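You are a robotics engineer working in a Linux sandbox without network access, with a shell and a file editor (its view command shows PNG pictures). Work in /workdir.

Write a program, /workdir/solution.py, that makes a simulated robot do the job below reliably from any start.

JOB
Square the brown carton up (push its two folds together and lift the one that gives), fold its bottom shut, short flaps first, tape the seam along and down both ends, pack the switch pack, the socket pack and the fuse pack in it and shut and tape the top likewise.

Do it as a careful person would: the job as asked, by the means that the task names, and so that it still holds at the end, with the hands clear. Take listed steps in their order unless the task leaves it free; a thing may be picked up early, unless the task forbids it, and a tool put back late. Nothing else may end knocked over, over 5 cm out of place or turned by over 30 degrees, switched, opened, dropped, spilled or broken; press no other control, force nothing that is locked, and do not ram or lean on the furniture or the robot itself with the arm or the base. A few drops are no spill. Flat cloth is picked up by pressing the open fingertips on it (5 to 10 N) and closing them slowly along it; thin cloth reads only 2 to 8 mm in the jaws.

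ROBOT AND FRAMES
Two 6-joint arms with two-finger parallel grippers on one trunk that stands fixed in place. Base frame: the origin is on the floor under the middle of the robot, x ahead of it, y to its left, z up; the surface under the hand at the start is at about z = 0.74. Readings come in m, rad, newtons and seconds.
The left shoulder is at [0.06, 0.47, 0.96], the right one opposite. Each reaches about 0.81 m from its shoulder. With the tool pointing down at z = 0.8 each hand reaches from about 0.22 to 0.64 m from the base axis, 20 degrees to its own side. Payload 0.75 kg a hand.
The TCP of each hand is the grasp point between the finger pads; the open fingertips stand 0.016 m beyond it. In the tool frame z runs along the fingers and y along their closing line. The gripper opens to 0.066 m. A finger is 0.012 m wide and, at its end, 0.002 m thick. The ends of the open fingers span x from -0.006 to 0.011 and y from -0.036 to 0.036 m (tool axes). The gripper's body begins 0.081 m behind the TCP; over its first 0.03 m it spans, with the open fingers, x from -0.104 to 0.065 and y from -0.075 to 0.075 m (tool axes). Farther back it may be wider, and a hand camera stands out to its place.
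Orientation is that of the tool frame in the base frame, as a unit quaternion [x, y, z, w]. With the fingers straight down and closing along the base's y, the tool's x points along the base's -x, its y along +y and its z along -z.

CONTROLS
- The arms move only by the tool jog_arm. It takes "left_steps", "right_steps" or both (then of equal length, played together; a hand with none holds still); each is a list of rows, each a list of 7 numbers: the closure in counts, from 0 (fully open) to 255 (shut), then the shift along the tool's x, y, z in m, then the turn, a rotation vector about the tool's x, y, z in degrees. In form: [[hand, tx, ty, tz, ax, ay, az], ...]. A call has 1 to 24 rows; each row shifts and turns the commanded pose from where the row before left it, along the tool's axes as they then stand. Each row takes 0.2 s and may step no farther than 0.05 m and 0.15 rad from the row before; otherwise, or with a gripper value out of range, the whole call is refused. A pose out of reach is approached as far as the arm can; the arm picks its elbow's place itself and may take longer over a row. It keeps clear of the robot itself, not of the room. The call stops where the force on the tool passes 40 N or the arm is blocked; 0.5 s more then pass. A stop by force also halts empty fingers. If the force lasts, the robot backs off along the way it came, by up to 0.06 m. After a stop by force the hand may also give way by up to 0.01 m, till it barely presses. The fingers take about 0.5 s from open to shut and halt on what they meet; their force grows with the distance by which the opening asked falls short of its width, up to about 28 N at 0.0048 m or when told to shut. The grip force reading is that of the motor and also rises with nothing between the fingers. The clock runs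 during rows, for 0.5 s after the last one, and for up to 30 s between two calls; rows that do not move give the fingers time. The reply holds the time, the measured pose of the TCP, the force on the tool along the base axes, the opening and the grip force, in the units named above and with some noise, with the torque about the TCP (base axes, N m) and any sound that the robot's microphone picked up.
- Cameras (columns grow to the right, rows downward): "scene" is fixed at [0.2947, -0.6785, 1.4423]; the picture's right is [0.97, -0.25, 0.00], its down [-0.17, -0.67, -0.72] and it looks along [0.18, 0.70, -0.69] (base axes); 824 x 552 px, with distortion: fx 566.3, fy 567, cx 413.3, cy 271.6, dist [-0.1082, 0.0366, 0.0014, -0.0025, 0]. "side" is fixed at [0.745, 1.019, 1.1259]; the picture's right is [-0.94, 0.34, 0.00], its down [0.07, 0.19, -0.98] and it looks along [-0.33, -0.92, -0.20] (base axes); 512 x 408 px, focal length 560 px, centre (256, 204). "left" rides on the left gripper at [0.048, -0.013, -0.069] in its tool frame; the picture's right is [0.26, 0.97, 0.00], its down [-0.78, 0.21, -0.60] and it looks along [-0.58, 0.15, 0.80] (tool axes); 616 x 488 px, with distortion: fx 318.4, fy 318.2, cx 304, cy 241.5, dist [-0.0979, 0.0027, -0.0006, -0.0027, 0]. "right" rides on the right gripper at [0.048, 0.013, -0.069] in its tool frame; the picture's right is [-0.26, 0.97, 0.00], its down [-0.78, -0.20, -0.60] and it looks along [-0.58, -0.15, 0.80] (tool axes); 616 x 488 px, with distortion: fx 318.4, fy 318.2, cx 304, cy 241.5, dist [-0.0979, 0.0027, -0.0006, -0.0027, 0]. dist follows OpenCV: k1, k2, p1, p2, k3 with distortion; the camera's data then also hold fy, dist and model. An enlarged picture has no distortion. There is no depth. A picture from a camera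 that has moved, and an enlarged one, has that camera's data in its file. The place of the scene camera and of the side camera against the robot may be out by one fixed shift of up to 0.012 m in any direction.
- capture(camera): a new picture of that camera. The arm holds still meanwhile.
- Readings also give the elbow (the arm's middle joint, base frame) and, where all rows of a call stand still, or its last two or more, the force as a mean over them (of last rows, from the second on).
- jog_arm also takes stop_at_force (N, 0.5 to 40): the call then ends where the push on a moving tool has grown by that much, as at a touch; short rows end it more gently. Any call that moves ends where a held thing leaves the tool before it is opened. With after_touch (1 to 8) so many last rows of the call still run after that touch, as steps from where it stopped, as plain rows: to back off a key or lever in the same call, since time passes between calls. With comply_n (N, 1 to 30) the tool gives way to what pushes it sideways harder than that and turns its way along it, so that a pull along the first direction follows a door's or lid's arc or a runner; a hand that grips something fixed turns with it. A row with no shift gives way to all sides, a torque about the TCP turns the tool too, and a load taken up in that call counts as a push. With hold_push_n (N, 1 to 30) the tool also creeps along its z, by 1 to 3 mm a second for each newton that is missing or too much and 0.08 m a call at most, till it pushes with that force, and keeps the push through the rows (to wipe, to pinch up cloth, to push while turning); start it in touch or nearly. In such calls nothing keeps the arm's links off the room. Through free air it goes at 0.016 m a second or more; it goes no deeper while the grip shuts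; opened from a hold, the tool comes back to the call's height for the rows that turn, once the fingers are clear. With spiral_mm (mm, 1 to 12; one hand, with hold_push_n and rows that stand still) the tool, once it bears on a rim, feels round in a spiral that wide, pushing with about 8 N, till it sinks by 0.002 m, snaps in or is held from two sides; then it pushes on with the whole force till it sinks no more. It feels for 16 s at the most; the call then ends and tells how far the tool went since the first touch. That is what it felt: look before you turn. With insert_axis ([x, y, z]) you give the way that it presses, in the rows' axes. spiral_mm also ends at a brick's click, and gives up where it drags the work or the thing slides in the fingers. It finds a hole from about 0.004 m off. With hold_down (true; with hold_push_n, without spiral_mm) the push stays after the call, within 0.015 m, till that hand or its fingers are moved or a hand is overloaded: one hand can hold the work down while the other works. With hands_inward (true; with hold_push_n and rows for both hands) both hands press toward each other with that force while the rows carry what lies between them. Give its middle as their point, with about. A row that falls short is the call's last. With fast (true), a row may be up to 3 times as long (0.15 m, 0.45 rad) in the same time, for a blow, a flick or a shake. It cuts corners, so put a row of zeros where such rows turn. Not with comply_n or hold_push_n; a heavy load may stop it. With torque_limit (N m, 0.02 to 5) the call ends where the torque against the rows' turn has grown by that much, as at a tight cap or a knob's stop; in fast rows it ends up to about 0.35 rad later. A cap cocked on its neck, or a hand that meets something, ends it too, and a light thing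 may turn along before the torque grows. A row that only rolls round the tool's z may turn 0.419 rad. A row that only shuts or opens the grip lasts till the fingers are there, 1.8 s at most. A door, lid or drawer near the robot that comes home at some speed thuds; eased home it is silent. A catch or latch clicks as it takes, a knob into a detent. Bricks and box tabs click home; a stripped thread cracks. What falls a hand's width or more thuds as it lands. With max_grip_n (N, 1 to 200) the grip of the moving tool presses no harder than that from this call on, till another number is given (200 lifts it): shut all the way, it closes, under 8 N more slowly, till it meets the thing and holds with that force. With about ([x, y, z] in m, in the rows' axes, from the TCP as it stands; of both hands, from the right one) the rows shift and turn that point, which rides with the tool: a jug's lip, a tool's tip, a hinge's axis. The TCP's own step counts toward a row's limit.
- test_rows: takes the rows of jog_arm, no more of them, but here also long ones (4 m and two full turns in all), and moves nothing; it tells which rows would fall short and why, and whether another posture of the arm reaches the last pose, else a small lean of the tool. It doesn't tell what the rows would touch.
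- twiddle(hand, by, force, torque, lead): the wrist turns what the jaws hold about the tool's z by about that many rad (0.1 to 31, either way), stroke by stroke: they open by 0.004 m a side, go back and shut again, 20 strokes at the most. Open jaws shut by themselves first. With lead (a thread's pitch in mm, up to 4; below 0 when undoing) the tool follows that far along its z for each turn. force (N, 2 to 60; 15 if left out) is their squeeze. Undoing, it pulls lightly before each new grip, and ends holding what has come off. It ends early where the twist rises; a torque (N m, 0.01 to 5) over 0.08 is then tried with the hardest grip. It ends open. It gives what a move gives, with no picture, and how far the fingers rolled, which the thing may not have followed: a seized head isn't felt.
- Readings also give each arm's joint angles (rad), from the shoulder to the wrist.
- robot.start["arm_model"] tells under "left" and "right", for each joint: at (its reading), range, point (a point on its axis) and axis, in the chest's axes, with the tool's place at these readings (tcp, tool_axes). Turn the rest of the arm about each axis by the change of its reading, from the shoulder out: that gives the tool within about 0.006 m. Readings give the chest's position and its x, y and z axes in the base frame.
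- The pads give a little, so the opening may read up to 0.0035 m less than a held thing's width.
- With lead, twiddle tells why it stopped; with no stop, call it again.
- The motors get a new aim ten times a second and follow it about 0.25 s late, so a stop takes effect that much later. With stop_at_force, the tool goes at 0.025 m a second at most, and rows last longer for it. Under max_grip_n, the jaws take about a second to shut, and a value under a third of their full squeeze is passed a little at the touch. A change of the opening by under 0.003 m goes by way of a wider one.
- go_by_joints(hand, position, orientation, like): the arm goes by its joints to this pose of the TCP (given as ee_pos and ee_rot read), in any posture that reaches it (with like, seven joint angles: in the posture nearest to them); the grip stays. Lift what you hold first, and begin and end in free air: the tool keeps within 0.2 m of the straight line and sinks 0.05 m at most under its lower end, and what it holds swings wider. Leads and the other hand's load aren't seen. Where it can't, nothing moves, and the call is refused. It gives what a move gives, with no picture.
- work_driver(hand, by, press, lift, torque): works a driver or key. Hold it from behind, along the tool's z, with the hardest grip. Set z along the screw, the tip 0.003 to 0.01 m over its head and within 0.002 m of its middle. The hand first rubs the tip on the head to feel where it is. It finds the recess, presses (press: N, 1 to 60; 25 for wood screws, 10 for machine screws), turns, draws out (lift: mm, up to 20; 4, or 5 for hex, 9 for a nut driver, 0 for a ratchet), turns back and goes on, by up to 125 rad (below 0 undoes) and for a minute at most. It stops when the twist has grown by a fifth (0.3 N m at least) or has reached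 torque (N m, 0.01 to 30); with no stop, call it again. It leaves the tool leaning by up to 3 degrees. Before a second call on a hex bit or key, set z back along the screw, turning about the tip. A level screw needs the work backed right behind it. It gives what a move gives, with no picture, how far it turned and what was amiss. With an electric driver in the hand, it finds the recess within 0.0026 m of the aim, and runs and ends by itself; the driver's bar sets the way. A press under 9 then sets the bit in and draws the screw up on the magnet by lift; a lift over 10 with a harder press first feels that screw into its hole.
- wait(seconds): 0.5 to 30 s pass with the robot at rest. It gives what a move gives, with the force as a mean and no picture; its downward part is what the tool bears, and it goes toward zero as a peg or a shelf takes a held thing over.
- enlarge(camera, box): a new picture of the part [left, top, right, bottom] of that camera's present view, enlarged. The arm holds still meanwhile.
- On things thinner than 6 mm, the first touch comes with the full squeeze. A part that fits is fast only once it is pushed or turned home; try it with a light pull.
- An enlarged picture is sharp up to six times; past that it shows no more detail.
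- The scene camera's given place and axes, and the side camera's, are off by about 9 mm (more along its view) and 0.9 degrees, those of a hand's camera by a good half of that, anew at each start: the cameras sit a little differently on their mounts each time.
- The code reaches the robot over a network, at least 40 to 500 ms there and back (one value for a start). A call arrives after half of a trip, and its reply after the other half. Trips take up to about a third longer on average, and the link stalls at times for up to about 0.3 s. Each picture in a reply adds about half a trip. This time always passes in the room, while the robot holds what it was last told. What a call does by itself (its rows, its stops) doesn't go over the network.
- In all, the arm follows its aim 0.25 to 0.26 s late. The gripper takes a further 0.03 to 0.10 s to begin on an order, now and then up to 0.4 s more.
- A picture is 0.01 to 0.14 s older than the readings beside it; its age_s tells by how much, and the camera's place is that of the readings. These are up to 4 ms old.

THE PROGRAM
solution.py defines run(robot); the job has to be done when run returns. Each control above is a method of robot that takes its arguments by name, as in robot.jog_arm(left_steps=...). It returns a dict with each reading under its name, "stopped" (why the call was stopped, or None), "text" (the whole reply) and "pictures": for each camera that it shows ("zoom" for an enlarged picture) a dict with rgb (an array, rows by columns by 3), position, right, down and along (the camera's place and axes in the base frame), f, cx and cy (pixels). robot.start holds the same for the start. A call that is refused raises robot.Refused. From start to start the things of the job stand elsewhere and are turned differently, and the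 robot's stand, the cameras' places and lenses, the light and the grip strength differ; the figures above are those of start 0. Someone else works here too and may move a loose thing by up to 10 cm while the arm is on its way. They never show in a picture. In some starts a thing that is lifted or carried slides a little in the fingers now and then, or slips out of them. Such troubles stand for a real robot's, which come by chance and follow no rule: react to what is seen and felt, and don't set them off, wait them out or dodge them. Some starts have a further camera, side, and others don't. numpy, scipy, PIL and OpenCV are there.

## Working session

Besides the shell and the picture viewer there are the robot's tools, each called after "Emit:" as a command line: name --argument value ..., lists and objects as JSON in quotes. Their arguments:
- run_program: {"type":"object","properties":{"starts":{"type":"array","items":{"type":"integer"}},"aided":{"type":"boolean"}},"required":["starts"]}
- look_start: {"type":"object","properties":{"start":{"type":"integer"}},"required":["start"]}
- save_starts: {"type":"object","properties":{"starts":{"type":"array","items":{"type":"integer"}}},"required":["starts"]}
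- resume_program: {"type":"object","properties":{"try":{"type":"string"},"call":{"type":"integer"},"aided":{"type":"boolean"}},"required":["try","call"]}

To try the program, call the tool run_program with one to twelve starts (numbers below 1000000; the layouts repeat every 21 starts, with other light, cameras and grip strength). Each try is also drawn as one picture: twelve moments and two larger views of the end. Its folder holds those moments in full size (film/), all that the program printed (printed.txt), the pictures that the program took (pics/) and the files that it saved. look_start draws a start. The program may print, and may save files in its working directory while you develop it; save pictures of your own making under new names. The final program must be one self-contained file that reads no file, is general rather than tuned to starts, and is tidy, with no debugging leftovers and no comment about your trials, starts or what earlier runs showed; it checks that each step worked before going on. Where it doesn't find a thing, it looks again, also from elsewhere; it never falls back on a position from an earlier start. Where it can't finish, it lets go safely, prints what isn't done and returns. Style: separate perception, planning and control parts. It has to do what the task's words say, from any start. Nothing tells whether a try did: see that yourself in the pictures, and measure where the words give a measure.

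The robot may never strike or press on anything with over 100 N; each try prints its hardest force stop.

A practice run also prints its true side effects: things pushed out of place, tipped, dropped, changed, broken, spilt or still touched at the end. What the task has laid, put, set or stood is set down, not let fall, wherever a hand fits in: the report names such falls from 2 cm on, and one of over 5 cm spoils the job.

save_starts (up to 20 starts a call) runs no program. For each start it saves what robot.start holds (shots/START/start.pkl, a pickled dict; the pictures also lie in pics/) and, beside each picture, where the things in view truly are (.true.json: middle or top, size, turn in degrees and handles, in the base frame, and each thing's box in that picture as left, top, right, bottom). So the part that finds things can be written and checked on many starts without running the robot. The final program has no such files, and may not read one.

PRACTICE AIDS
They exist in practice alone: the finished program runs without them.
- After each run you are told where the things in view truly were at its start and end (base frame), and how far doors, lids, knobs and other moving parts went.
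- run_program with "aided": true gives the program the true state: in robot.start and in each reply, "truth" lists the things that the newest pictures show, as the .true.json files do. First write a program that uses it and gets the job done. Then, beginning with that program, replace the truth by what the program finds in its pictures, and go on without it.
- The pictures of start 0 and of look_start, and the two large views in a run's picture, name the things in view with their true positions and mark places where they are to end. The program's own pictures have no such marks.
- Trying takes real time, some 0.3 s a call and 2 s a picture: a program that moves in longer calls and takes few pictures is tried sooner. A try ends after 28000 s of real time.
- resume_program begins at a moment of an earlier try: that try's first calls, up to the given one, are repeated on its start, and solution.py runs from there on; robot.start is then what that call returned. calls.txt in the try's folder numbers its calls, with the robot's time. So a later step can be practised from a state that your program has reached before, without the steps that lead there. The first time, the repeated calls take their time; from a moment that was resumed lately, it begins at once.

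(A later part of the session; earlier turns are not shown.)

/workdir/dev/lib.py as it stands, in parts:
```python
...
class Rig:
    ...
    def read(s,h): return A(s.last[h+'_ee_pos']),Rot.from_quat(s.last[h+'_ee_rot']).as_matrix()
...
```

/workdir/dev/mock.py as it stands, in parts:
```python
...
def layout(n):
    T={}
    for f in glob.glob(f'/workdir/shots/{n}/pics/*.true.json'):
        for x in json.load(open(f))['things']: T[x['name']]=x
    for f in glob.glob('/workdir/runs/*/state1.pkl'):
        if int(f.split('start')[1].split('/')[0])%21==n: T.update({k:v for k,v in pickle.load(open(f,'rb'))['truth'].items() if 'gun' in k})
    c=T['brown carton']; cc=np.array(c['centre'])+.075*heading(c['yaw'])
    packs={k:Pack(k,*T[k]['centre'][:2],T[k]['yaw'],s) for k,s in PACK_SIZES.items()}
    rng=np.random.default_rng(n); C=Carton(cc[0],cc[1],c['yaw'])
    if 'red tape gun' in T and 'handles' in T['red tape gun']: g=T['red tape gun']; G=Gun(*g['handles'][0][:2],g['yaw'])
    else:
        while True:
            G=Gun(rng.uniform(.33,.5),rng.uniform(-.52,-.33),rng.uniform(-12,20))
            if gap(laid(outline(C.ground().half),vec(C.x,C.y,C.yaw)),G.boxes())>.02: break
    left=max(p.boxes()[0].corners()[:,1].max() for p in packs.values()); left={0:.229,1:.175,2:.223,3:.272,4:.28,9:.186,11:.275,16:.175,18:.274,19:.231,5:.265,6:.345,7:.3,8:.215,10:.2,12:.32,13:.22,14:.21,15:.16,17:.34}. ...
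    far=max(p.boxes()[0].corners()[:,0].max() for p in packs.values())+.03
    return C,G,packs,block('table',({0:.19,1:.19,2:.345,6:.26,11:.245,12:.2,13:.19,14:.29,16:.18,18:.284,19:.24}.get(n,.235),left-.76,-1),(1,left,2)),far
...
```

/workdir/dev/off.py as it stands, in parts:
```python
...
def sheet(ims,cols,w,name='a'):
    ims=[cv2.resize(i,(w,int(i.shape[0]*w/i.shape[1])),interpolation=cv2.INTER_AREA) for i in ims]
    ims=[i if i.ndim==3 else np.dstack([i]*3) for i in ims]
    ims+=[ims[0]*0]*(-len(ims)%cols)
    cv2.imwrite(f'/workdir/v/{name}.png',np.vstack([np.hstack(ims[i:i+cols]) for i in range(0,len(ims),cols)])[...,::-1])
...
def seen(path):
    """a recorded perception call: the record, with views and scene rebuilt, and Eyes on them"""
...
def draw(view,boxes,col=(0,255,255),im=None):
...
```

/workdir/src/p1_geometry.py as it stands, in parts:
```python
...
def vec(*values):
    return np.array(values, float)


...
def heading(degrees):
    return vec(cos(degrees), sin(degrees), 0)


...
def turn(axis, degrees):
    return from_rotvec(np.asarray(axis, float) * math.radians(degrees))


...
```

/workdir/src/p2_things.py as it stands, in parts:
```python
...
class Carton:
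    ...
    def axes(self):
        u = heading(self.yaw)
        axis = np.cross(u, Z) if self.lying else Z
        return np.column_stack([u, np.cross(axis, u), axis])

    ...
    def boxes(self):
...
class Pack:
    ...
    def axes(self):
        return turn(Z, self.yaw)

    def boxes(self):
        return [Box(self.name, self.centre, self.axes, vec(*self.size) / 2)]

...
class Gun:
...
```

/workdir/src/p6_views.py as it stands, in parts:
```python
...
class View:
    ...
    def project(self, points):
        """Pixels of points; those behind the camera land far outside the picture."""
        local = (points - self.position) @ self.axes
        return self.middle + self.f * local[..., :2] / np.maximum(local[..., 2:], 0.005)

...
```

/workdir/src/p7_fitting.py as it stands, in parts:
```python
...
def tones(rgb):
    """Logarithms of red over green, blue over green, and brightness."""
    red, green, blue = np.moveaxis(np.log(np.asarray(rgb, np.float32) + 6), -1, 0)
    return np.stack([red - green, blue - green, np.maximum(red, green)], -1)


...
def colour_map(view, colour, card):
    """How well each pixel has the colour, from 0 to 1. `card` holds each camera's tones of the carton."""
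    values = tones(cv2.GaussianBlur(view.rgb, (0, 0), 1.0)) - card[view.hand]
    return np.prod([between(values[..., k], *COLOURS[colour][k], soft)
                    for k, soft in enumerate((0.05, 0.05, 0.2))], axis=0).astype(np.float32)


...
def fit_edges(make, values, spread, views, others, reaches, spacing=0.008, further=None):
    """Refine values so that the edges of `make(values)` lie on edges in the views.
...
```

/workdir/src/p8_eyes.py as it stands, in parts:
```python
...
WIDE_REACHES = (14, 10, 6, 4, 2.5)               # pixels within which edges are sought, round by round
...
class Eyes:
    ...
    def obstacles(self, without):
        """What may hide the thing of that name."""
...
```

```bash
cd /workdir && cat src/p6_views.py src/p7_fitting.py
```

```text
# ======================================================================================
# Perception: pictures and calibration
# ======================================================================================

# Postures from which the hands' cameras see the whole table, with every joint at varied angles.
SURVEY = {"left": [[0.98, 0.21, 1.71, 0.06, 0.7, 0.44], [1.07, 0.31, 1.73, -0.96, 1.09, -0.72],
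                   [0.69, 0.6, 0.96, 0.1, 1.83, 0.34], [0.73, 0.56, 0.76, 0.4, 1.69, 0.68],
                   [0.18, 0.27, 1.29, 0.52, 1.68, -0.55], [-0.28, 0.15, 1.93, 1.02, 1.55, 0.06],
                   [-0.01, 0.01, 2.05, -2.33, -1.43, 2.46], [0.91, 0.62, 0.8, 2.78, -1.47, 1.74]],
          "right": [[0.78, 0.22, 1.46, 0.11, 1.36, 0.47], [1.09, 0.4, 1.48, -0.61, 1.69, 0.55],
                    [1.11, 0.19, 1.92, -0.84, 1.3, -0.51], [1.2, 0.31, 1.11, -0.61, 1.77, -2.16],
                    [1.05, 0.76, 0.88, -0.85, 1.96, -1.43], [0.41, 0.41, 0.94, -0.43, 1.99, -1.66],
                    [-0.04, 0.1, 1.55, 0.58, 1.58, -0.42], [-0.24, 0.05, 1.86, -2.14, -1.45, -2.33]]}
FINGER_OUTLINE = np.array([[x, y, z] for xs, ys, z in (((-0.003, 0.008), (0, 0.003), 0.016),
                                                       ((-0.047, 0.021), (0.012, 0.042), -0.056))
                           for x in xs for y in ys])
BALL = unit([point for point in itertools.product((-1, 0, 1), repeat=3) if any(point)])


def camera_pose(picture):
    return np.array(picture["position"]), np.column_stack([picture[key] for key in ("right", "down", "along")])


def given_mount(reading, hand):
    """The place of a hand's camera in the tool's frame, as the robot gives it."""
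    position, axes = camera_pose(reading["pictures"][hand])
    tool = Rotation.from_quat(reading[hand + "_ee_rot"]).as_matrix()
    return tool.T @ (position - reading[hand + "_ee_pos"]), from_rotvec(to_rotvec(tool.T @ axes))


class View:
    """A picture from a hand's camera, freed of distortion. `free` is false where it shows the robot."""

    def __init__(self, picture, hand, mount, arms, postures, openings):
        self.arms, self.hand, self.postures, self.openings = arms, hand, dict(postures), dict(openings)
        self.f, self.middle = picture["f"], vec(picture["cx"], picture["cy"])
        pinhole = np.array([[self.f, 0, self.middle[0]], [0, self.f, self.middle[1]], [0, 0, 1]])
        lens = pinhole + np.diag([0, picture.get("fy", self.f) - self.f, 0])
        self.rgb = cv2.undistort(np.ascontiguousarray(picture["rgb"][..., :3]), lens,
                                 np.array(picture.get("dist", [0.0] * 5)), None, pinhole)
        position, axes = camera_pose(picture)
        tool = from_rotvec(to_rotvec(axes)) @ mount[1].T
        fine = arms[hand].read_joints(position - tool @ mount[0], tool, postures[hand][4] < 0)
        if np.abs(fine - postures[hand]).max() < 0.015:
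            self.postures[hand] = fine
        self.place()

    @cached_property
    def smooth(self):
        """The picture with even grain in light and shade."""
        return np.sqrt(cv2.GaussianBlur(self.rgb.astype(np.float32), (0, 0), 0.7) + 4)

    def place(self):
        """Work out the camera's pose and the robot's outline from the arms' present calibration."""
        arm = self.arms[self.hand]
        point, tool = arm.pose(self.postures[self.hand], at=np.zeros(3))
        self.position, self.axes = point + tool @ arm.camera[0], tool @ arm.camera[1]
        hidden = np.zeros(self.rgb.shape[:2], np.uint8)
        for side in (1, -1):
            finger = (FINGER_OUTLINE + self.openings[self.hand] / 2 * Y) * vec(1, side, 1)
            self.paint(hidden, point + finger @ tool.T)
        partner = other(self.hand)
        centres, radii = self.arms[partner].spheres(self.postures[partner], self.openings[partner])
        first = FINGERS + len(BODY_SPHERES)
        for k, (centre, radius) in enumerate(zip(centres, radii + 0.012)):
            if not first <= k < first + len(self.arms[partner].held):
                self.paint(hidden, centre + radius * BALL)
        self.free = cv2.dilate(hidden, np.ones((11, 11), np.uint8)) == 0

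    def paint(self, image, points, scale=1.0):
        """Fill in the outline of a convex body, in an image of that scale."""
        if ((points - self.position) @ self.axes[:, 2]).max() > 0.01:
            pixels = (np.clip(self.project(points), -9999, 9999) + 0.5) * scale - 0.5
            cv2.fillConvexPoly(image, cv2.convexHull(np.round(16 * pixels).astype(np.int32)), 1, shift=4)

    def rays(self, pixels):
        flat = (pixels - self.middle) / self.f
        return np.concatenate([flat, np.ones_like(flat[..., :1])], -1) @ self.axes.T

    def project(self, points):
        """Pixels of points; those behind the camera land far outside the picture."""
        local = (points - self.position) @ self.axes
        return self.middle + self.f * local[..., :2] / np.maximum(local[..., 2:], 0.005)

    def sample(self, image, pixels):
        """An image's values at pixels (rows by columns by 2), 0 outside of it."""
        return cv2.remap(image, np.clip(pixels, -9, 9999).astype(np.float32), None, cv2.INTER_LINEAR)


def match_views(views):
    """Pairs of features: the indices of the two views, and the two rays in their cameras' axes."""
    sift, features, pairs = cv2.SIFT_create(1200, contrastThreshold=0.015), [], []
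    for view in views:
        free = ndimage.binary_erosion(view.free, iterations=4).astype(np.uint8)
        keys, codes = sift.detectAndCompute(cv2.cvtColor(view.rgb, cv2.COLOR_RGB2GRAY), free)
        if len(keys) < 20:
            features.append(None)
            continue
        flat = (np.array([key.pt for key in keys]) - 0.25 - view.middle) / view.f
        features.append((np.c_[flat, np.ones(len(flat))], np.sqrt(codes / codes.sum(1, keepdims=True))))
    for i, j in itertools.combinations([k for k, own in enumerate(features) if own is not None], 2):
        likeness = features[i][1] @ features[j][1].T
        best = likeness.argmax(1)
        rows = np.arange(len(best))
        nearest = likeness[rows, best]
        mutual = nearest >= likeness.max(0)[best]
        likeness[rows, best] = 0
        good = mutual & (1 - nearest < 0.6 * (1 - likeness.max(1)))
        if good.sum() < 12:
            continue
        a, b = features[i][0][good], features[j][0][best[good]]
        _, agree = cv2.findEssentialMat(a[:, :2], b[:, :2], np.eye(3), cv2.RANSAC, 0.99, 1.2 / views[i].f, 300)
        if agree is not None and np.count_nonzero(agree) >= 12:
            chosen = np.random.default_rng(0).permutation(np.flatnonzero(agree))[:60]
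            pairs += [(i, j, a[k], b[k]) for k in chosen]
    if len(pairs) < 100:
        raise Failure("the pictures have too little in common to calibrate the arms")
    return [np.array(column) for column in zip(*pairs)]


def softened(misses, scale, weights=1.0):
    """Residuals whose squares grow only slowly for misses beyond the scale."""
    return np.sign(misses) * scale * np.sqrt(weights * np.log1p((misses / scale) ** 2))


class Calibration:
    """Joint offsets, arm seats and camera mounts under which the rays of matched features meet."""

    SPREAD = np.tile(np.r_[[0.05] * 6, [0.005] * 3, [0.01] * 2, [0.004] * 3, [0.007] * 3], 2)

    def __init__(self, views, mounts):
        self.views, self.mounts = views, mounts
        self.first, self.second, *self.rays = match_views(views)
        self.values = np.zeros(len(self.SPREAD))
        for scale in (12, 3, 1):
            self.values = least_squares(self.residuals, self.values, x_scale=self.SPREAD, max_nfev=12,
                                        args=(scale,)).x
        self.adopt(self.values)

    def apply(self, values):
        for hand, own in zip(HANDS, values.reshape(2, -1)):
            arm, views = self.views[0].arms[hand], [view for view in self.views if view.hand == hand]
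            arm.offsets, arm.seat = own[:6], (own[6:9], from_rotvec([*own[9:11], 0]))
            arm.camera = self.mounts[hand][0] + own[11:14], from_rotvec(own[14:]) @ self.mounts[hand][1]
            poses = arm.pose(np.array([view.postures[hand] for view in views]), at=arm.camera[0])
            for view, position, tool in zip(views, *poses):
                view.position, view.axes = position, tool @ arm.camera[1]

    def adopt(self, values):
        self.values = values
        self.apply(values)
        for view in self.views:
            view.place()

    def ray_pairs(self):
        positions, axes = (np.array(own) for own in zip(*((view.position, view.axes) for view in self.views)))
        a, b = (np.einsum("nij,nj->ni", axes[index], rays) for index, rays in zip((self.first, self.second), self.rays))
        return positions[self.first], positions[self.second] - positions[self.first], a, b

    def misses(self):
        """By how many pixels the rays of each pair miss each other."""
        _, base, a, b = self.ray_pairs()
        across_a, across_b = np.cross(base, a), np.cross(base, b)
        return self.views[0].f * (across_a * b).sum(1) / np.sqrt((across_a ** 2 + across_b ** 2).sum(1))

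    def residuals(self, values, scale=1.0):
        self.apply(values)
        return np.r_[softened(self.misses(), scale, 0.5), 2 * values / self.SPREAD]

    def points(self):
        """Where the rays meet."""
        origin, base, a, b = self.ray_pairs()
        normal = np.cross(a, b)
        depth = (np.cross(base, b) * normal).sum(1) / np.maximum((normal ** 2).sum(1), 1e-9)
        sound = (np.abs(self.misses()) < 1) & (depth > 0.1) & (np.linalg.norm(normal, axis=1) > 0.15)
        return (origin + depth[:, None] * a)[sound]


# ======================================================================================
# Perception: fitting models to pictures
# ======================================================================================

def tones(rgb):
    """Logarithms of red over green, blue over green, and brightness."""
    red, green, blue = np.moveaxis(np.log(np.asarray(rgb, np.float32) + 6), -1, 0)
    return np.stack([red - green, blue - green, np.maximum(red, green)], -1)


def between(values, low, high, soft):
    return np.clip(np.minimum(values - low, high - values) / soft + 0.5, 0, 1)


# Ranges of the three tones, counted from those of the flat carton.
PLAIN_CARD = vec(0.22, -0.33, 5.15)
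COLOURS = {"card": ((-0.16, 0.16), (-0.2, 0.14), (-0.5, 0.6)),
           "carton": ((-0.09, 0.13), (-0.2, 0.09), (-1.5, 0.45)),
           "table": ((-0.14, 0.12), (0.08, 0.33), (-1.9, -0.25)),
           "switch pack": ((-2, -0.42), (-4, -0.1), (-1.3, 1.5)),
           "socket pack": ((-0.6, -0.2), (0.12, 0.6), (-2.6, -0.25)),
           "fuse pack": ((0.14, 0.9), (-3, -0.17), (-1.1, 1.5)),
           "red": ((0.32, 3), (-0.22, 0.6), (-1.8, 1.5)),
           "gun": ((0.12, 3), (-3, 0.6), (-1.8, 1.5))}


def colour_map(view, colour, card):
    """How well each pixel has the colour, from 0 to 1. `card` holds each camera's tones of the carton."""
    values = tones(cv2.GaussianBlur(view.rgb, (0, 0), 1.0)) - card[view.hand]
    return np.prod([between(values[..., k], *COLOURS[colour][k], soft)
                    for k, soft in enumerate((0.05, 0.05, 0.2))], axis=0).astype(np.float32)


class Plane:
    """A level grid over the table, on which the views can be laid."""

    def __init__(self, height, step=0.004, low=(0.1, -0.68), high=(0.86, 0.42)):
        self.step = step
        xs, ys = np.arange(low[0], high[0], step), np.arange(low[1], high[1], step)
        self.points = np.stack([*np.meshgrid(xs, ys), np.full((len(ys), len(xs)), height)], -1)

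    def mean(self, views, images):
        """The images' mean at each point, and the weight of the views behind it."""
        total = weight = 0
        for view, image in zip(views, images):
            pixels = view.project(self.points)
            seen = view.sample(view.free.astype(np.float32), pixels) * unit(view.position - self.points)[..., 2] ** 2
            total, weight = total + seen * view.sample(image, pixels), weight + seen
        return (total / np.maximum(weight, 1e-3)).astype(np.float32), weight

    def best_match(self, values, boxes, yaws, rim=0.012):
        """Where the boxes' footprint has high values inside and low ones round it: score, x, y, yaw."""
        size = math.ceil((max(np.linalg.norm(box.corners()[:, :2], axis=1).max() for box in boxes) + rim) / self.step)
        patch = np.dstack([*np.meshgrid(*[np.arange(-size, size + 1) * self.step] * 2), np.zeros((2 * size + 1,) * 2)])
        best = (-1.0, 0, 0, 0)
        for yaw in yaws:
            gap = np.min([box.distance(patch @ turn(Z, yaw) + box.centre[2] * Z) for box in boxes], axis=0)
            inside, around = gap < 0, (gap > 0) & (gap < rim)
            score = cv2.filter2D(values, -1, inside / inside.sum() - 0.8 * around / around.sum(),
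                                 borderType=cv2.BORDER_CONSTANT)
            at = np.unravel_index(score.argmax(), score.shape)
            best = max(best, (float(score[at]), *self.points[at][:2], yaw))
        return best


def fit_outline(make, starts, steps, views, maps, others, scale=0.3):
    """Search for the values whose solids, `make(values)`, best cover the colour in the views.

    Returns them with the share of their outline's area that has the colour.
    """
    evidence, known = [], []
    nearest = [min(np.linalg.norm(box.centre - view.position) for box in make(starts[0])) for view in views]
    for view, colour, depth in zip(views, maps, nearest):
        covered = (~view.free).astype(np.uint8)
        for box in others:
            if np.linalg.norm(box.centre - view.position) < depth + 0.03:
                view.paint(covered, box.corners())
        known.append(cv2.resize(1 - covered.astype(np.float32), None, fx=scale, fy=scale, interpolation=cv2.INTER_AREA))
        evidence.append(cv2.resize(colour - 0.45, None, fx=scale, fy=scale, interpolation=cv2.INTER_AREA) * known[-1])

    def cover(values, images):
        bodies, total = [box.corners() for box in make(values)], 0.0
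        for view, image in zip(views, images):
            mask = np.zeros(image.shape, np.uint8)
            for body in bodies:
                view.paint(mask, body, scale)
            total += float((image * mask).sum())
        return total

    def climb(values, score, factor):
        for _ in range(12):
            before = score
            for step in np.diag(steps * factor):
                for sign in (1, -1):
                    while (trial := cover(values + sign * step, evidence)) > score + 2:
                        values, score = values + sign * step, trial
            if score == before:
                break
        return score, values

    climbed = [climb(values, cover(values, evidence), 4) for values in map(np.array, starts)]
    score, values = max(climbed, key=lambda result: result[0])
    for factor in (2, 1, 0.5):
        score, values = climb(values, score, factor)
    area = cover(values, known)
    return values, (score / area + 0.45 if area > 25 else 0.0)


def match_edges(view, solids, others, points, directions, reach):
    """For edge points that the view shows: their index, normal, found place along it, and weight."""
    index = np.flatnonzero(~np.any([box.hides(points, view.position) for box in solids + others], axis=0))
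    pixels = view.project(points[index])
    tangent = view.project(points[index] + 0.001 * directions[index]) - pixels
    length = np.linalg.norm(tangent, axis=1)
    tangent = tangent / np.maximum(length, 1e-6)[:, None]
    normal = tangent[:, ::-1] * vec(-1, 1)
    offsets = np.arange(-reach - 1, reach + 1.1, 0.5)
    lines = pixels[:, None] + offsets[:, None] * normal[:, None]
    if not len(index):
        return index, normal, np.zeros(0), np.zeros(0), np.zeros(0, bool)
    body = np.zeros((2 * view.free.shape[0], 2 * view.free.shape[1]), np.uint8)
    for box in solids:
        view.paint(body, box.corners(), 2.0)
    within = view.sample(body, 2 * lines + 0.5) > 0
    middle = len(offsets) // 2
    outline = within[:, middle - 2] != within[:, middle + 2]
    usable = (view.sample(view.free.astype(np.uint8), lines).all(1) & (length > 0.25)
              & (outline | within.all(1)))
    profile = sum(view.sample(view.smooth, lines + along * tangent[:, None]) for along in (-2, 0, 2)) / 3
    change = np.linalg.norm(profile[:, 2:] - profile[:, :-2], axis=-1)
    peaks = (change[:, 1:-1] >= change[:, :-2]) & (change[:, 1:-1] >= change[:, 2:])
    liking = peaks * np.sqrt(change[:, 1:-1]) * np.exp(-0.5 * (offsets[2:-2] / reach) ** 2)
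    best, rows = liking.argmax(1) + 1, np.arange(len(index))
    before, peak, after = (change[rows, best + k] for k in (-1, 0, 1))
    found = offsets[best + 1] + 0.25 * np.clip((after - before) / np.maximum(2 * peak - before - after, 1e-6), -1, 1)
    weight = peaks.any(1) * np.clip((peak - 0.12) / 0.5, 0, 1) * np.where(outline, 1, 0.6)
    return [column[usable] for column in (index, normal, (pixels * normal).sum(1) + found, weight, outline)]


def edge_evidence(box, solids, others, views):
    """How much more of a box's edges, as far as the solids leave them in sight, is seen than is missed."""
    points, directions = box.edges(0.008)
    points, directions = box.centre + (points * box.half) @ box.axes.T, directions @ box.axes.T
    return sum((match_edges(view, solids, others, points, directions, 1.5)[3] - 0.2).sum() for view in views)


def fit_edges(make, values, spread, views, others, reaches, spacing=0.008, further=None):
    """Refine values so that the edges of `make(values)` lie on edges in the views.

    Returns them with the share of the outline that does. `further(values)` gives more residuals.
    """
    start = np.array(values, float)
    samples = [box.edges(spacing) for box in make(start)]

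    def edge_points(solids):
        return np.vstack([box.centre + (own * box.half) @ box.axes.T for box, (own, _) in zip(solids, samples)])

    for reach in reaches:
        solids = make(values)
        directions = np.vstack([own @ box.axes.T for box, (_, own) in zip(solids, samples)])
        matches = [match_edges(view, solids, others, edge_points(solids), directions, reach) for view in views]
        weight, outline = (np.concatenate([match[k] for match in matches]) for k in (3, 4))

        def misses(trial):
            points = edge_points(make(trial))
            return np.concatenate([(view.project(points[index]) * normal).sum(1) - found
                                   for view, (index, normal, found, _, _) in zip(views, matches)])

        def residuals(trial):
            return np.r_[softened(misses(trial), reach / 3, weight), (trial - start) / spread,
                         further(trial) if further else ()]

        values = least_squares(residuals, values, x_scale=spread, max_nfev=6).x
    agree = (np.abs(misses(values)) < 1.5) & (weight > 0.15) & outline
    return values, agree.sum() / max(outline.sum(), 15)
```

```bash
cd /workdir && export OMP_NUM_THREADS=1 && cat dev/ev.py; cat > /tmp/a.py <<'E'
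exec(open('/workdir/dev/off.py').read())
ims=[]
for f in ('see382_lying','see356_lying'):
    d=seen(f'/workdir/runs/077_start25/{f}.pkl'); e=d['args'][0]; print(e,d['card'])
    cs=[]
    for v in d['views']:
        c=v.project(e.centre).astype(int); x,y=np.clip(c[0]-110,0,616-220),np.clip(c[1]-110,0,488-220)
        ims.append(draw(v,e.boxes())[y:y+220,x:x+220]); cs.append((colour_map(v,'fuse pack',d['card'])*255).astype(np.uint8)[y:y+220,x:x+220])
        p=v.project(e.centre+e.axes@vec(.03,.017,.017)).astype(int)
        if 0<=p[0]<616 and 0<=p[1]<488: print(v.rgb[p[1],p[0]],tones(v.rgb[p[1],p[0]])-d['card'][v.hand])
    ims+=cs
sheet(ims,5,260)
E
python3 /tmp/a.py
```

```text
# re-run carton perception on the recorded pictures
exec(open('/workdir/dev/off.py').read())
def moved(t,sh):
    p=turn(Z,sh[2])@vec(t.x-.45,t.y+.1,0)+vec(.45+sh[0],sh[1]-.1,0); return replace(t,x=p[0],y=p[1],yaw=t.yaw+sh[2])
class Out(Exception): pass
def nolook(*a,**k): raise Out
ims=[]
for f in sorted(sum([glob.glob(f'/workdir/runs/{a}*_carton.pkl' if '/' in a else f'/workdir/runs/{a}*/see*_carton.pkl') for a in sys.argv[1:] if a[0]!='-'],[])):
    d=seen(f); e=d['eyes']; ex,lk=d['args']; e.look=nolook
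    if ex.lying and '-l' not in sys.argv: continue
    Q=[]; fit=e.fit
    def g(*a,**k): r=fit(*a,**k); Q.append(round(float(r[1]),2)); return r
    e.fit=g
    try: got=e.find_carton(ex,lk,views=d['views'])
    except (Out,Failure): got=None
    o=f[14:-11]+' q%s'%Q
    if got and d['truth']:
        t=moved(true_carton(type('S',(),dict(truth=d['truth']))),d['shift']); err=np.array(got.upper)-t.upper
        if '-a' not in sys.argv and np.abs(err).max()<8 and np.hypot(got.x-t.x,got.y-t.y)<.003: continue
        o+=' %s %.1f c%.0f %s true %s exp %s'%(f3((got.x-t.x,got.y-t.y)),got.yaw-t.yaw,got.corner-t.corner,f3(err,1),f3(t.upper,1),f3(ex.upper,1))
    print(o)
    if '-p' in sys.argv: ims+=[draw(v,(got or ex).boxes()) for v in d['views']]
if ims: sheet(ims,2 if len(ims)<5 else 3,616 if len(ims)<5 else 500)
Pack(name='fuse pack', x=np.float64(0.33988859582597847), y=np.float64(-0.026132405324489266), yaw=np.float64(-46.584399373923716), size=(0.085, 0.05, 0.034), foot=0.747) {'left': array([ 0.199, -0.345,  5.384], dtype=float32), 'right': array([ 0.198, -0.338,  5.288], dtype=float32)}
[255 170  96] [ 0.195 -0.2    0.18 ]
[98 77 53] [ 0.026  0.004 -0.74 ]
[107  84  57] [ 0.028 -0.012 -0.657]
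[101  78  48] [ 0.043 -0.097 -0.712]
Pack(name='fuse pack', x=np.float64(0.5650501087235018), y=np.float64(0.19728947106762693), yaw=np.float64(28.168354418823384), size=(0.085, 0.05, 0.034), foot=0.74) {'left': array([ 0.199, -0.345,  5.384], dtype=float32), 'right': array([ 0.198, -0.338,  5.288], dtype=float32)}
[255 218 144] [-0.046 -0.056  0.18 ]
[255 149  52] [ 0.322 -0.638  0.18 ]
[255 154  54] [ 0.29  -0.636  0.18 ]
[255 163  58] [ 0.235 -0.626  0.18 ]
[254 172  88] [ 0.18  -0.293  0.176]
```

View /workdir/v/a.png

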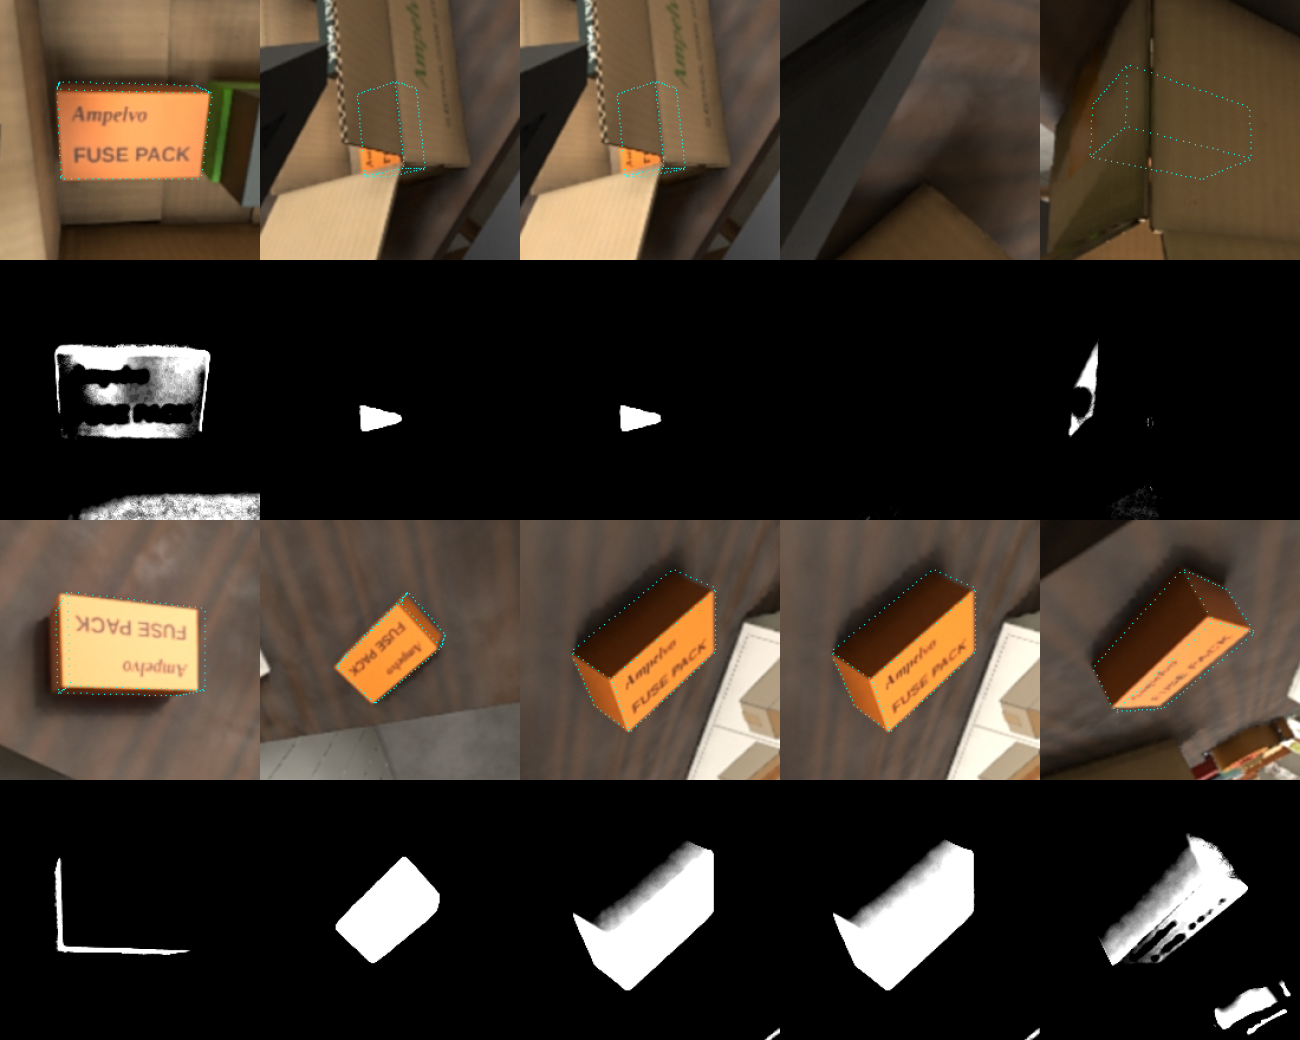

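```bash
cd /workdir && export OMP_NUM_THREADS=1 && cat > dev/ly.py <<'E'
# edge-only support of lying things, first view, from the expected place and from wrong places
exec(open('/workdir/dev/off.py').read())
def moved(t,sh):
    p=turn(Z,sh[2])@vec(t.x-.45,t.y+.1,0)+vec(.45+sh[0],sh[1]-.1,0); return replace(t,x=p[0],y=p[1],yaw=t.yaw+sh[2])
rng=np.random.default_rng(0); good=[]; bad=[]
for f in sorted(sum([glob.glob(f'/workdir/runs/{a}*/see*_lying.pkl') for a in sys.argv[1:]],[])):
    d=seen(f); e=d['eyes']; ex,name=d['args'][:2]; v=d['views'][:1]
    if name=='gun': t=d['truth']['red tape gun']; t=moved(Gun(*t['handles'][0][:2],t['yaw']),d['shift'])
    else: t=d['truth'][name]; t=moved(Pack(name,*t['centre'][:2],t['yaw'],ex.size),d['shift'])
    mk=lambda a:replace(ex,x=a[0],y=a[1],yaw=a[2]).boxes(); o=f[14:-10]+' '+name[:4]
    for k in range(4):
        s=vec(ex.x,ex.y,ex.yaw)+(k>0)*np.r_[heading(rng.uniform(0,360))[:2]*rng.uniform(.012,.06),0]
        a,q=max((fit_edges(mk,s,vec(.01,.01,4),v,e.obstacles(name),r) for r in (WIDE_REACHES[2:],WIDE_REACHES)),key=lambda r:r[1]); err=np.hypot(a[0]-t.x,a[1]-t.y)
        (good if err<.004 else bad).append(q); o+=' | %.2f %2.0f'%(q,1000*err)
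        if k==0: show=q<.8 or err>.004
        show|=err>.004 and q>.62
    if show: print(o)
print(len(good),np.percentile(good,[1,5,10,25,50]),len(bad),np.percentile(bad,[50,90,99,100]))
E
python3 dev/ly.py 077 > /tmp/l1.txt & python3 dev/ly.py 076 074 > /tmp/l2.txt; wait; cat /tmp/l1.txt /tmp/l2.txt
```

```text
077_start23/see053 fuse | 1.00  1 | 0.66 11 | 0.17 52 | 0.33 51
077_start23/see125 swit | 0.78  0 | 0.59  8 | 0.59  8 | 0.56 22
077_start25/see145 gun | 0.74  1 | 0.28 25 | 0.37 20 | 0.35 43
077_start25/see214 gun | 0.72  1 | 0.45 43 | 0.26 34 | 0.19 27
077_start25/see300 swit | 1.00  2 | 0.58 12 | 0.72 12 | 0.56 37
077_start25/see306 sock | 0.62  1 | 0.29 57 | 0.44 22 | 0.18 61
077_start25/see328 sock | 0.90  3 | 0.49 30 | 0.76 60 | 0.66 33
077_start25/see356 fuse | 0.66  3 | 0.17 54 | 0.38 19 | 0.30 62
077_start25/see382 fuse | 0.95  1 | 0.42 57 | 0.34 61 | 0.66  5
077_start26/see064 swit | 1.00  2 | 0.49 35 | 0.67  7 | 0.67  7
077_start26/see142 gun | 0.64  2 | 0.40 27 | 0.34 17 | 0.37 21
077_start26/see212 gun | 0.73  1 | 0.18 48 | 0.22 30 | 0.25 34
077_start26/see434 gun | 0.79  1 | 0.38 21 | 0.18 40 | 0.57 17
077_start26/see501 gun | 0.79  0 | 0.22 33 | 0.29 37 | 0.28 27
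077_start27/see152 gun | 0.61  1 | 0.37 25 | 0.38 47 | 0.26 64
077_start28/see122 gun | 0.71  1 | 0.44 23 | 0.61 36 | 0.49 17
077_start28/see271 swit | 1.00  1 | 0.35 57 | 0.88 33 | 0.48 63
077_start28/see275 sock | 0.79  1 | 0.40 36 | 0.20 46 | 0.31 49
077_start28/see414 gun | 0.58  2 | 0.41 15 | 0.61  2 | 0.35 54
077_start28/see583 gun | 0.54 23 | 0.11 45 | 0.78 16 | 0.15 41
077_start29/see132 gun | 0.74  2 | 0.33 24 | 0.25 42 | 0.32 20
077_start29/see141 gun | 0.79  2 | 0.39 24 | 0.46 17 | 0.37 17
077_start29/see149 gun | 0.35 21 | 0.30 23 | 0.18 70 | 0.29 33
077_start29/see292 swit | 1.00  2 | 0.86 22 | 0.44 12 | 0.57 30
077_start29/see317 sock | 0.97  2 | 0.54 43 | 0.50 42 | 0.67 49
077_start29/see337 fuse | 0.49 17 | 0.24 44 | 0.10 68 | 0.19 52
077_start29/see442 gun | 0.69  1 | 0.39 49 | 0.64  3 | 0.34 41
077_start29/see511 gun | 0.79  0 | 0.34 20 | 0.27 64 | 0.34 20
62 [0.596 0.623 0.662 0.787 0.922] 174 [0.35  0.579 0.801 0.88 ]
074_start21/see053 fuse | 0.65  6 | 0.55 12 | 0.23 59 | 0.30 48
074_start21/see148 gun | 0.70  1 | 0.24 33 | 0.43 24 | 0.31 46
074_start21/see220 gun | 0.69  1 | 0.28 60 | 0.40 48 | 0.26 32
074_start21/see298 swit | 1.00  2 | 0.89 23 | 0.39 56 | 0.55 42
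074_start21/see330 fuse | 0.98  1 | 0.17 67 | 0.64 15 | 0.21 53
074_start21/see352 fuse | 1.00  1 | 0.52 22 | 0.88 57 | 0.34 29
074_start21/see439 gun | 0.78  1 | 0.23 51 | 0.26 43 | 0.10 67
074_start21/see506 gun | 0.65  2 | 0.31 51 | 0.46 52 | 0.32 43
074_start22/see054 fuse | 0.10 165 | 0.26 168 | 0.07 153 | 0.24 150
074_start22/see078 swit | 0.22 104 | 0.26 102 | 0.14 116 | 0.22 108
074_start32/see060 swit | 0.70  4 | 0.20 46 | 0.29 44 | 0.26 31
074_start32/see187 gun | 0.63  2 | 0.34 16 | 0.22 41 | 0.32 21
074_start32/see283 gun | 0.69  2 | 0.38 48 | 0.19 65 | 0.68  2
076_start15/see053 sock | 0.24  2 | 0.23 50 | 0.24  7 | 0.46  9
076_start15/see151 gun | 0.74  2 | 0.11 65 | 0.35 20 | 0.37 47
076_start15/see223 gun | 0.67  1 | 0.44 29 | 0.38 18 | 0.43 42
076_start15/see304 sock | 0.96  1 | 0.38 17 | 0.29 47 | 0.63 21
076_start15/see450 gun | 0.65  1 | 0.40 37 | 0.34 44 | 0.17 67
076_start15/see519 gun | 0.69  2 | 0.36 33 | 0.40 38 | 0.32 57
076_start22/see070 swit | 0.90  1 | 0.68 13 | 0.54 14 | 0.29 47
076_start22/see160 gun | 0.76  2 | 0.21 55 | 0.39 28 | 0.33 48
076_start22/see231 gun | 0.69  1 | 0.46 24 | 0.32 40 | 0.18 45
076_start22/see299 swit | 0.18 59 | 0.55 59 | 0.25 103 | 0.15 105
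076_start22/see310 swit | 0.18 59 | 0.20 42 | 0.33 59 | 0.24 103
076_start22/see325 swit | 0.14 65 | 0.27 82 | 0.24 39 | 0.20 99
076_start22/see341 swit | 0.98  3 | 0.66 20 | 0.35 52 | 0.40 27
076_start22/see364 swit | 1.00  1 | 0.45 30 | 0.65 10 | 0.63 25
076_start22/see589 gun | 0.70  2 | 0.28 48 | 0.34 37 | 0.27 44
076_start23/see148 fuse | 0.24 27 | 0.26 32 | 0.22 24 | 0.28 30
076_start23/see160 swit | 0.30 14 | 0.40 23 | 0.26 66 | 0.44 23
076_start23/see168 swit | 0.22  3 | 0.30 51 | 0.24 33 | 0.26 24
076_start23/see234 swit | 0.34 35 | 0.30 23 | 0.23 42 | 0.28 23
076_start32/see062 swit | 0.64  3 | 0.34 57 | 0.24 52 | 0.46 28
076_start32/see152 gun | 0.64  2 | 0.22 64 | 0.23 56 | 0.29 23
076_start32/see245 gun | 0.70  1 | 0.13 47 | 0.24 62 | 0.42 17
076_start32/see306 swit | 0.65  1 | 0.69  1 | 0.45 55 | 0.18 26
076_start32/see327 swit | 1.00  2 | 0.40 52 | 0.85 27 | 0.48 23
076_start32/see331 sock | 0.63  1 | 0.38 43 | 0.34 21 | 0.37 39
076_start32/see343 sock | 0.20 68 | 0.40 107 | 0.30 64 | 0.28 78
076_start32/see354 sock | 0.48  2 | 0.38 26 | 0.40 19 | 0.24 41
076_start32/see358 sock | 0.59  1 | 0.26 27 | 0.38 18 | 0.34 19
076_start32/see383 sock | 0.87  2 | 0.39 37 | 0.57 27 | 0.78 24
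076_start32/see404 fuse | 0.87  4 | 0.47 17 | 0.26 34 | 0.65 34
076_start32/see488 gun | 0.62  2 | 0.31 28 | 0.31 18 | 0.29 24
076_start32/see556 gun | 0.72  1 | 0.18 32 | 0.13 30 | 0.32 32
68 [0.234 0.601 0.638 0.689 0.911] 236 [0.336 0.554 0.827 0.894]
```

```bash
cd /workdir && sed -n '/== 7 /,/== 8/p' runs/076_start22/log.txt | grep -v "look\|take\|begin_al" | cut -d'|' -f1 | cut -c1-120; sed -n '/== 8 /,/== 9/p' runs/076_start32/log.txt | grep -v "look\|take\|begin_al" | cut -d'|' -f1 | cut -c1-120
```

```text
== 7 pack the switch pack @287 335s (385 -69 792) y-46 h90 u-0 c91 (-59 -60 -17 -15)
289 see lying n1 q[0.87] 1s err (0 -1) -0.6 
291 t637 jog_ slide:2089<slide_pack L4(249 132 781) F(2 -2 4) w66 
292 t638 jog_ slide:2090<slide_pack L4(249 134 775) F(1 -1 3) w66 
293 t640 jog_ slide:2091<slide_pack L9(313 133 775) F(-6 5 3) w66 
294 t641 jog_ slide:2093<slide_pack L1(313 131 776) F(1 1 -2) w66 
295 t643 jog_ slide:2094<slide_pack L8(311 127 847) F(0 1 -6) w66 
299 see lying n2 q[0.69, 0.88] 1s err (0 -1) 0.4 
301 see lying n1 q[0.97] 1s err (-0 -1) 0.3 
304 t660 jog_ slide:2089<slide_pack L4(249 132 782) F(1 -0 3) w66 
305 t661 jog_ slide:2090<slide_pack L4(247 132 778) F(0 -2 4) w66 
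306 t664 jog_ slide:2091<slide_pack L9(312 133 778) F(-6 5 2) w66 
307 t664 jog_ slide:2093<slide_pack L1(313 130 780) F(-2 4 -2) w66 
308 t667 jog_ slide:2094<slide_pack L8(310 127 850) F(0 1 -5) w66 
310 see lying n1 q[0.92] 1s err (0 -0) 0.3 
315 see lying n2 q[0.56, 0.87] 1s err (1 -1) 0.3 
319 t688 jog_ slide:2089<slide_pack L4(250 131 780) F(-0 -2 3) w66 
320 t689 jog_ slide:2090<slide_pack L4(248 133 775) F(-1 -3 3) w66 
321 t691 jog_ slide:2091<slide_pack L9(314 134 776) F(-4 7 2) w66 
322 t692 jog_ slide:2093<slide_pack L1(314 133 776) F(2 0 -3) w66 
323 t694 jog_ slide:2094<slide_pack L8(314 127 848) F(1 -0 -5) w66 
325 see lying n1 q[0.92] 0s err (0 -1) 0.2 
327 see lying n1 q[0.87] 1s err (1 -1) 0.2 
330 t703 jog_ slide:2089<slide_pack L4(251 133 781) F(-0 -2 3) w66 
331 t705 jog_ slide:2090<slide_pack L4(250 134 775) F(-1 2 15) w66 
332 t707 jog_ slide:2091<slide_pack L9(310 131 775) F(-8 4 8) w65 
333 t708 jog_ slide:2093<slide_pack L1(310 131 775) F(-4 5 4) w66 
334 t710 jog_ slide:2094<slide_pack L8(310 129 840) F(-0 2 -5) w66 
339 see lying n2 q[0.84, 0.84] 1s err (1 -1) -0.3 
341 see lying n1 q[0.86] 0s err (2 -2) -0.4 
345 t734 jog_ put_in:2397<pack L8(337 139 756) F(1 -2 3) w66 
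347 t738 jog_ put_in:2403<pack L7(338 139 826) F(-0 1 -6) w55 
353 see held n2 q[] 0s (2 -0 0)(-0 -0 -0) err(-1 0 -1) err(0 -1 -0)
356 see carton n2 q[0.74] 1s err (-1 0) -0.3 c-0 (-3 -1 -1 1) 
357 t767 jog_ put_in:2414<pack L23(389 -74 767) F(2 -3 2) w55 
358 t769 jog_ put_in:2415<pack L4(393 -82 766) F(-7 10 3) w55 
359 t770 jog_ release:2380<put_in L1(394 -82 765) F(-6 12 2) w63 
360 t773 jog_ put_in:2419<pack L13(388 -74 907) F(1 -1 -5) w63 
364 see lying n1 q[0.96] 1s err (-1 -0) -0.5 
== 8 pack the socket pack @364 416s (385 -69 792) y-46 h90 u-0 c91 (-59 -60 -17 -15)
== 8 pack the socket pack @327 382s (366 -70 792) y-48 h90 u-0 c92 (-59 -60 -16 -15)
331 see lying n2 q[0.59, 0.52] 1s err (1 1) -0.1 
334 t703 jog_ put_in:2397<pack L8(660 186 780) F(-12 6 15) w66 
343 see lying n3 q[0.67, 0.45, 0.69] 1s err (0 -0) -0.1 
346 t722 jog_ slide:2089<slide_pack L4(681 127 790) F(2 -2 3) w66 
347 t723 jog_ slide:2090<slide_pack L4(680 128 779) F(-9 5 18) w65 
348 t726 jog_ slide:2091<slide_pack L15(649 230 780) F(10 -6 7) w66 
349 t727 jog_ slide:2093<slide_pack L1(649 231 780) F(11 -4 -1) w66 
350 t729 jog_ slide:2094<slide_pack L8(650 231 838) F(-1 0 -5) w66 
354 see lying n2 q[0.46, 0.68] 1s err (-1 -1) 0.1 
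358 see lying n2 q[0.59, 0.72] 1s err (-3 -1) -0.1 
362 t751 jog_ put_in:2397<pack L8(648 229 757) F(-8 4 3) w66 
364 t755 jog_ put_in:2403<pack L7(648 231 821) F(0 1 -6) w55 
370 see held n2 q[0.63] 0s (3 1 -3)(-1 -1 -1) err(-3 5 -0) err(-1 1 -1)
373 see carton n2 q[0.58] 1s err (-1 2) -0.1 c1 (-5 -2 1 3) 
374 t781 jog_ put_in:2414<pack L19(394 -97 803) F(2 -1 2) w55 
375 t782 jog_ put_in:2415<pack L5(401 -103 798) F(-5 11 6) w55 
376 t785 jog_ release:2380<put_in L1(402 -104 799) F(4 -8 0) w62 
377 t788 jog_ put_in:2419<pack L10(394 -97 910) F(0 0 -5) w62 
383 see lying n2 q[0.84, 0.8] 1s err (-0 1) -0.8 
== 9 pack the fuse pack @383 442s (366 -70 792) y-48 h90 u-0 c92 (-59 -60 -16 -15)
```

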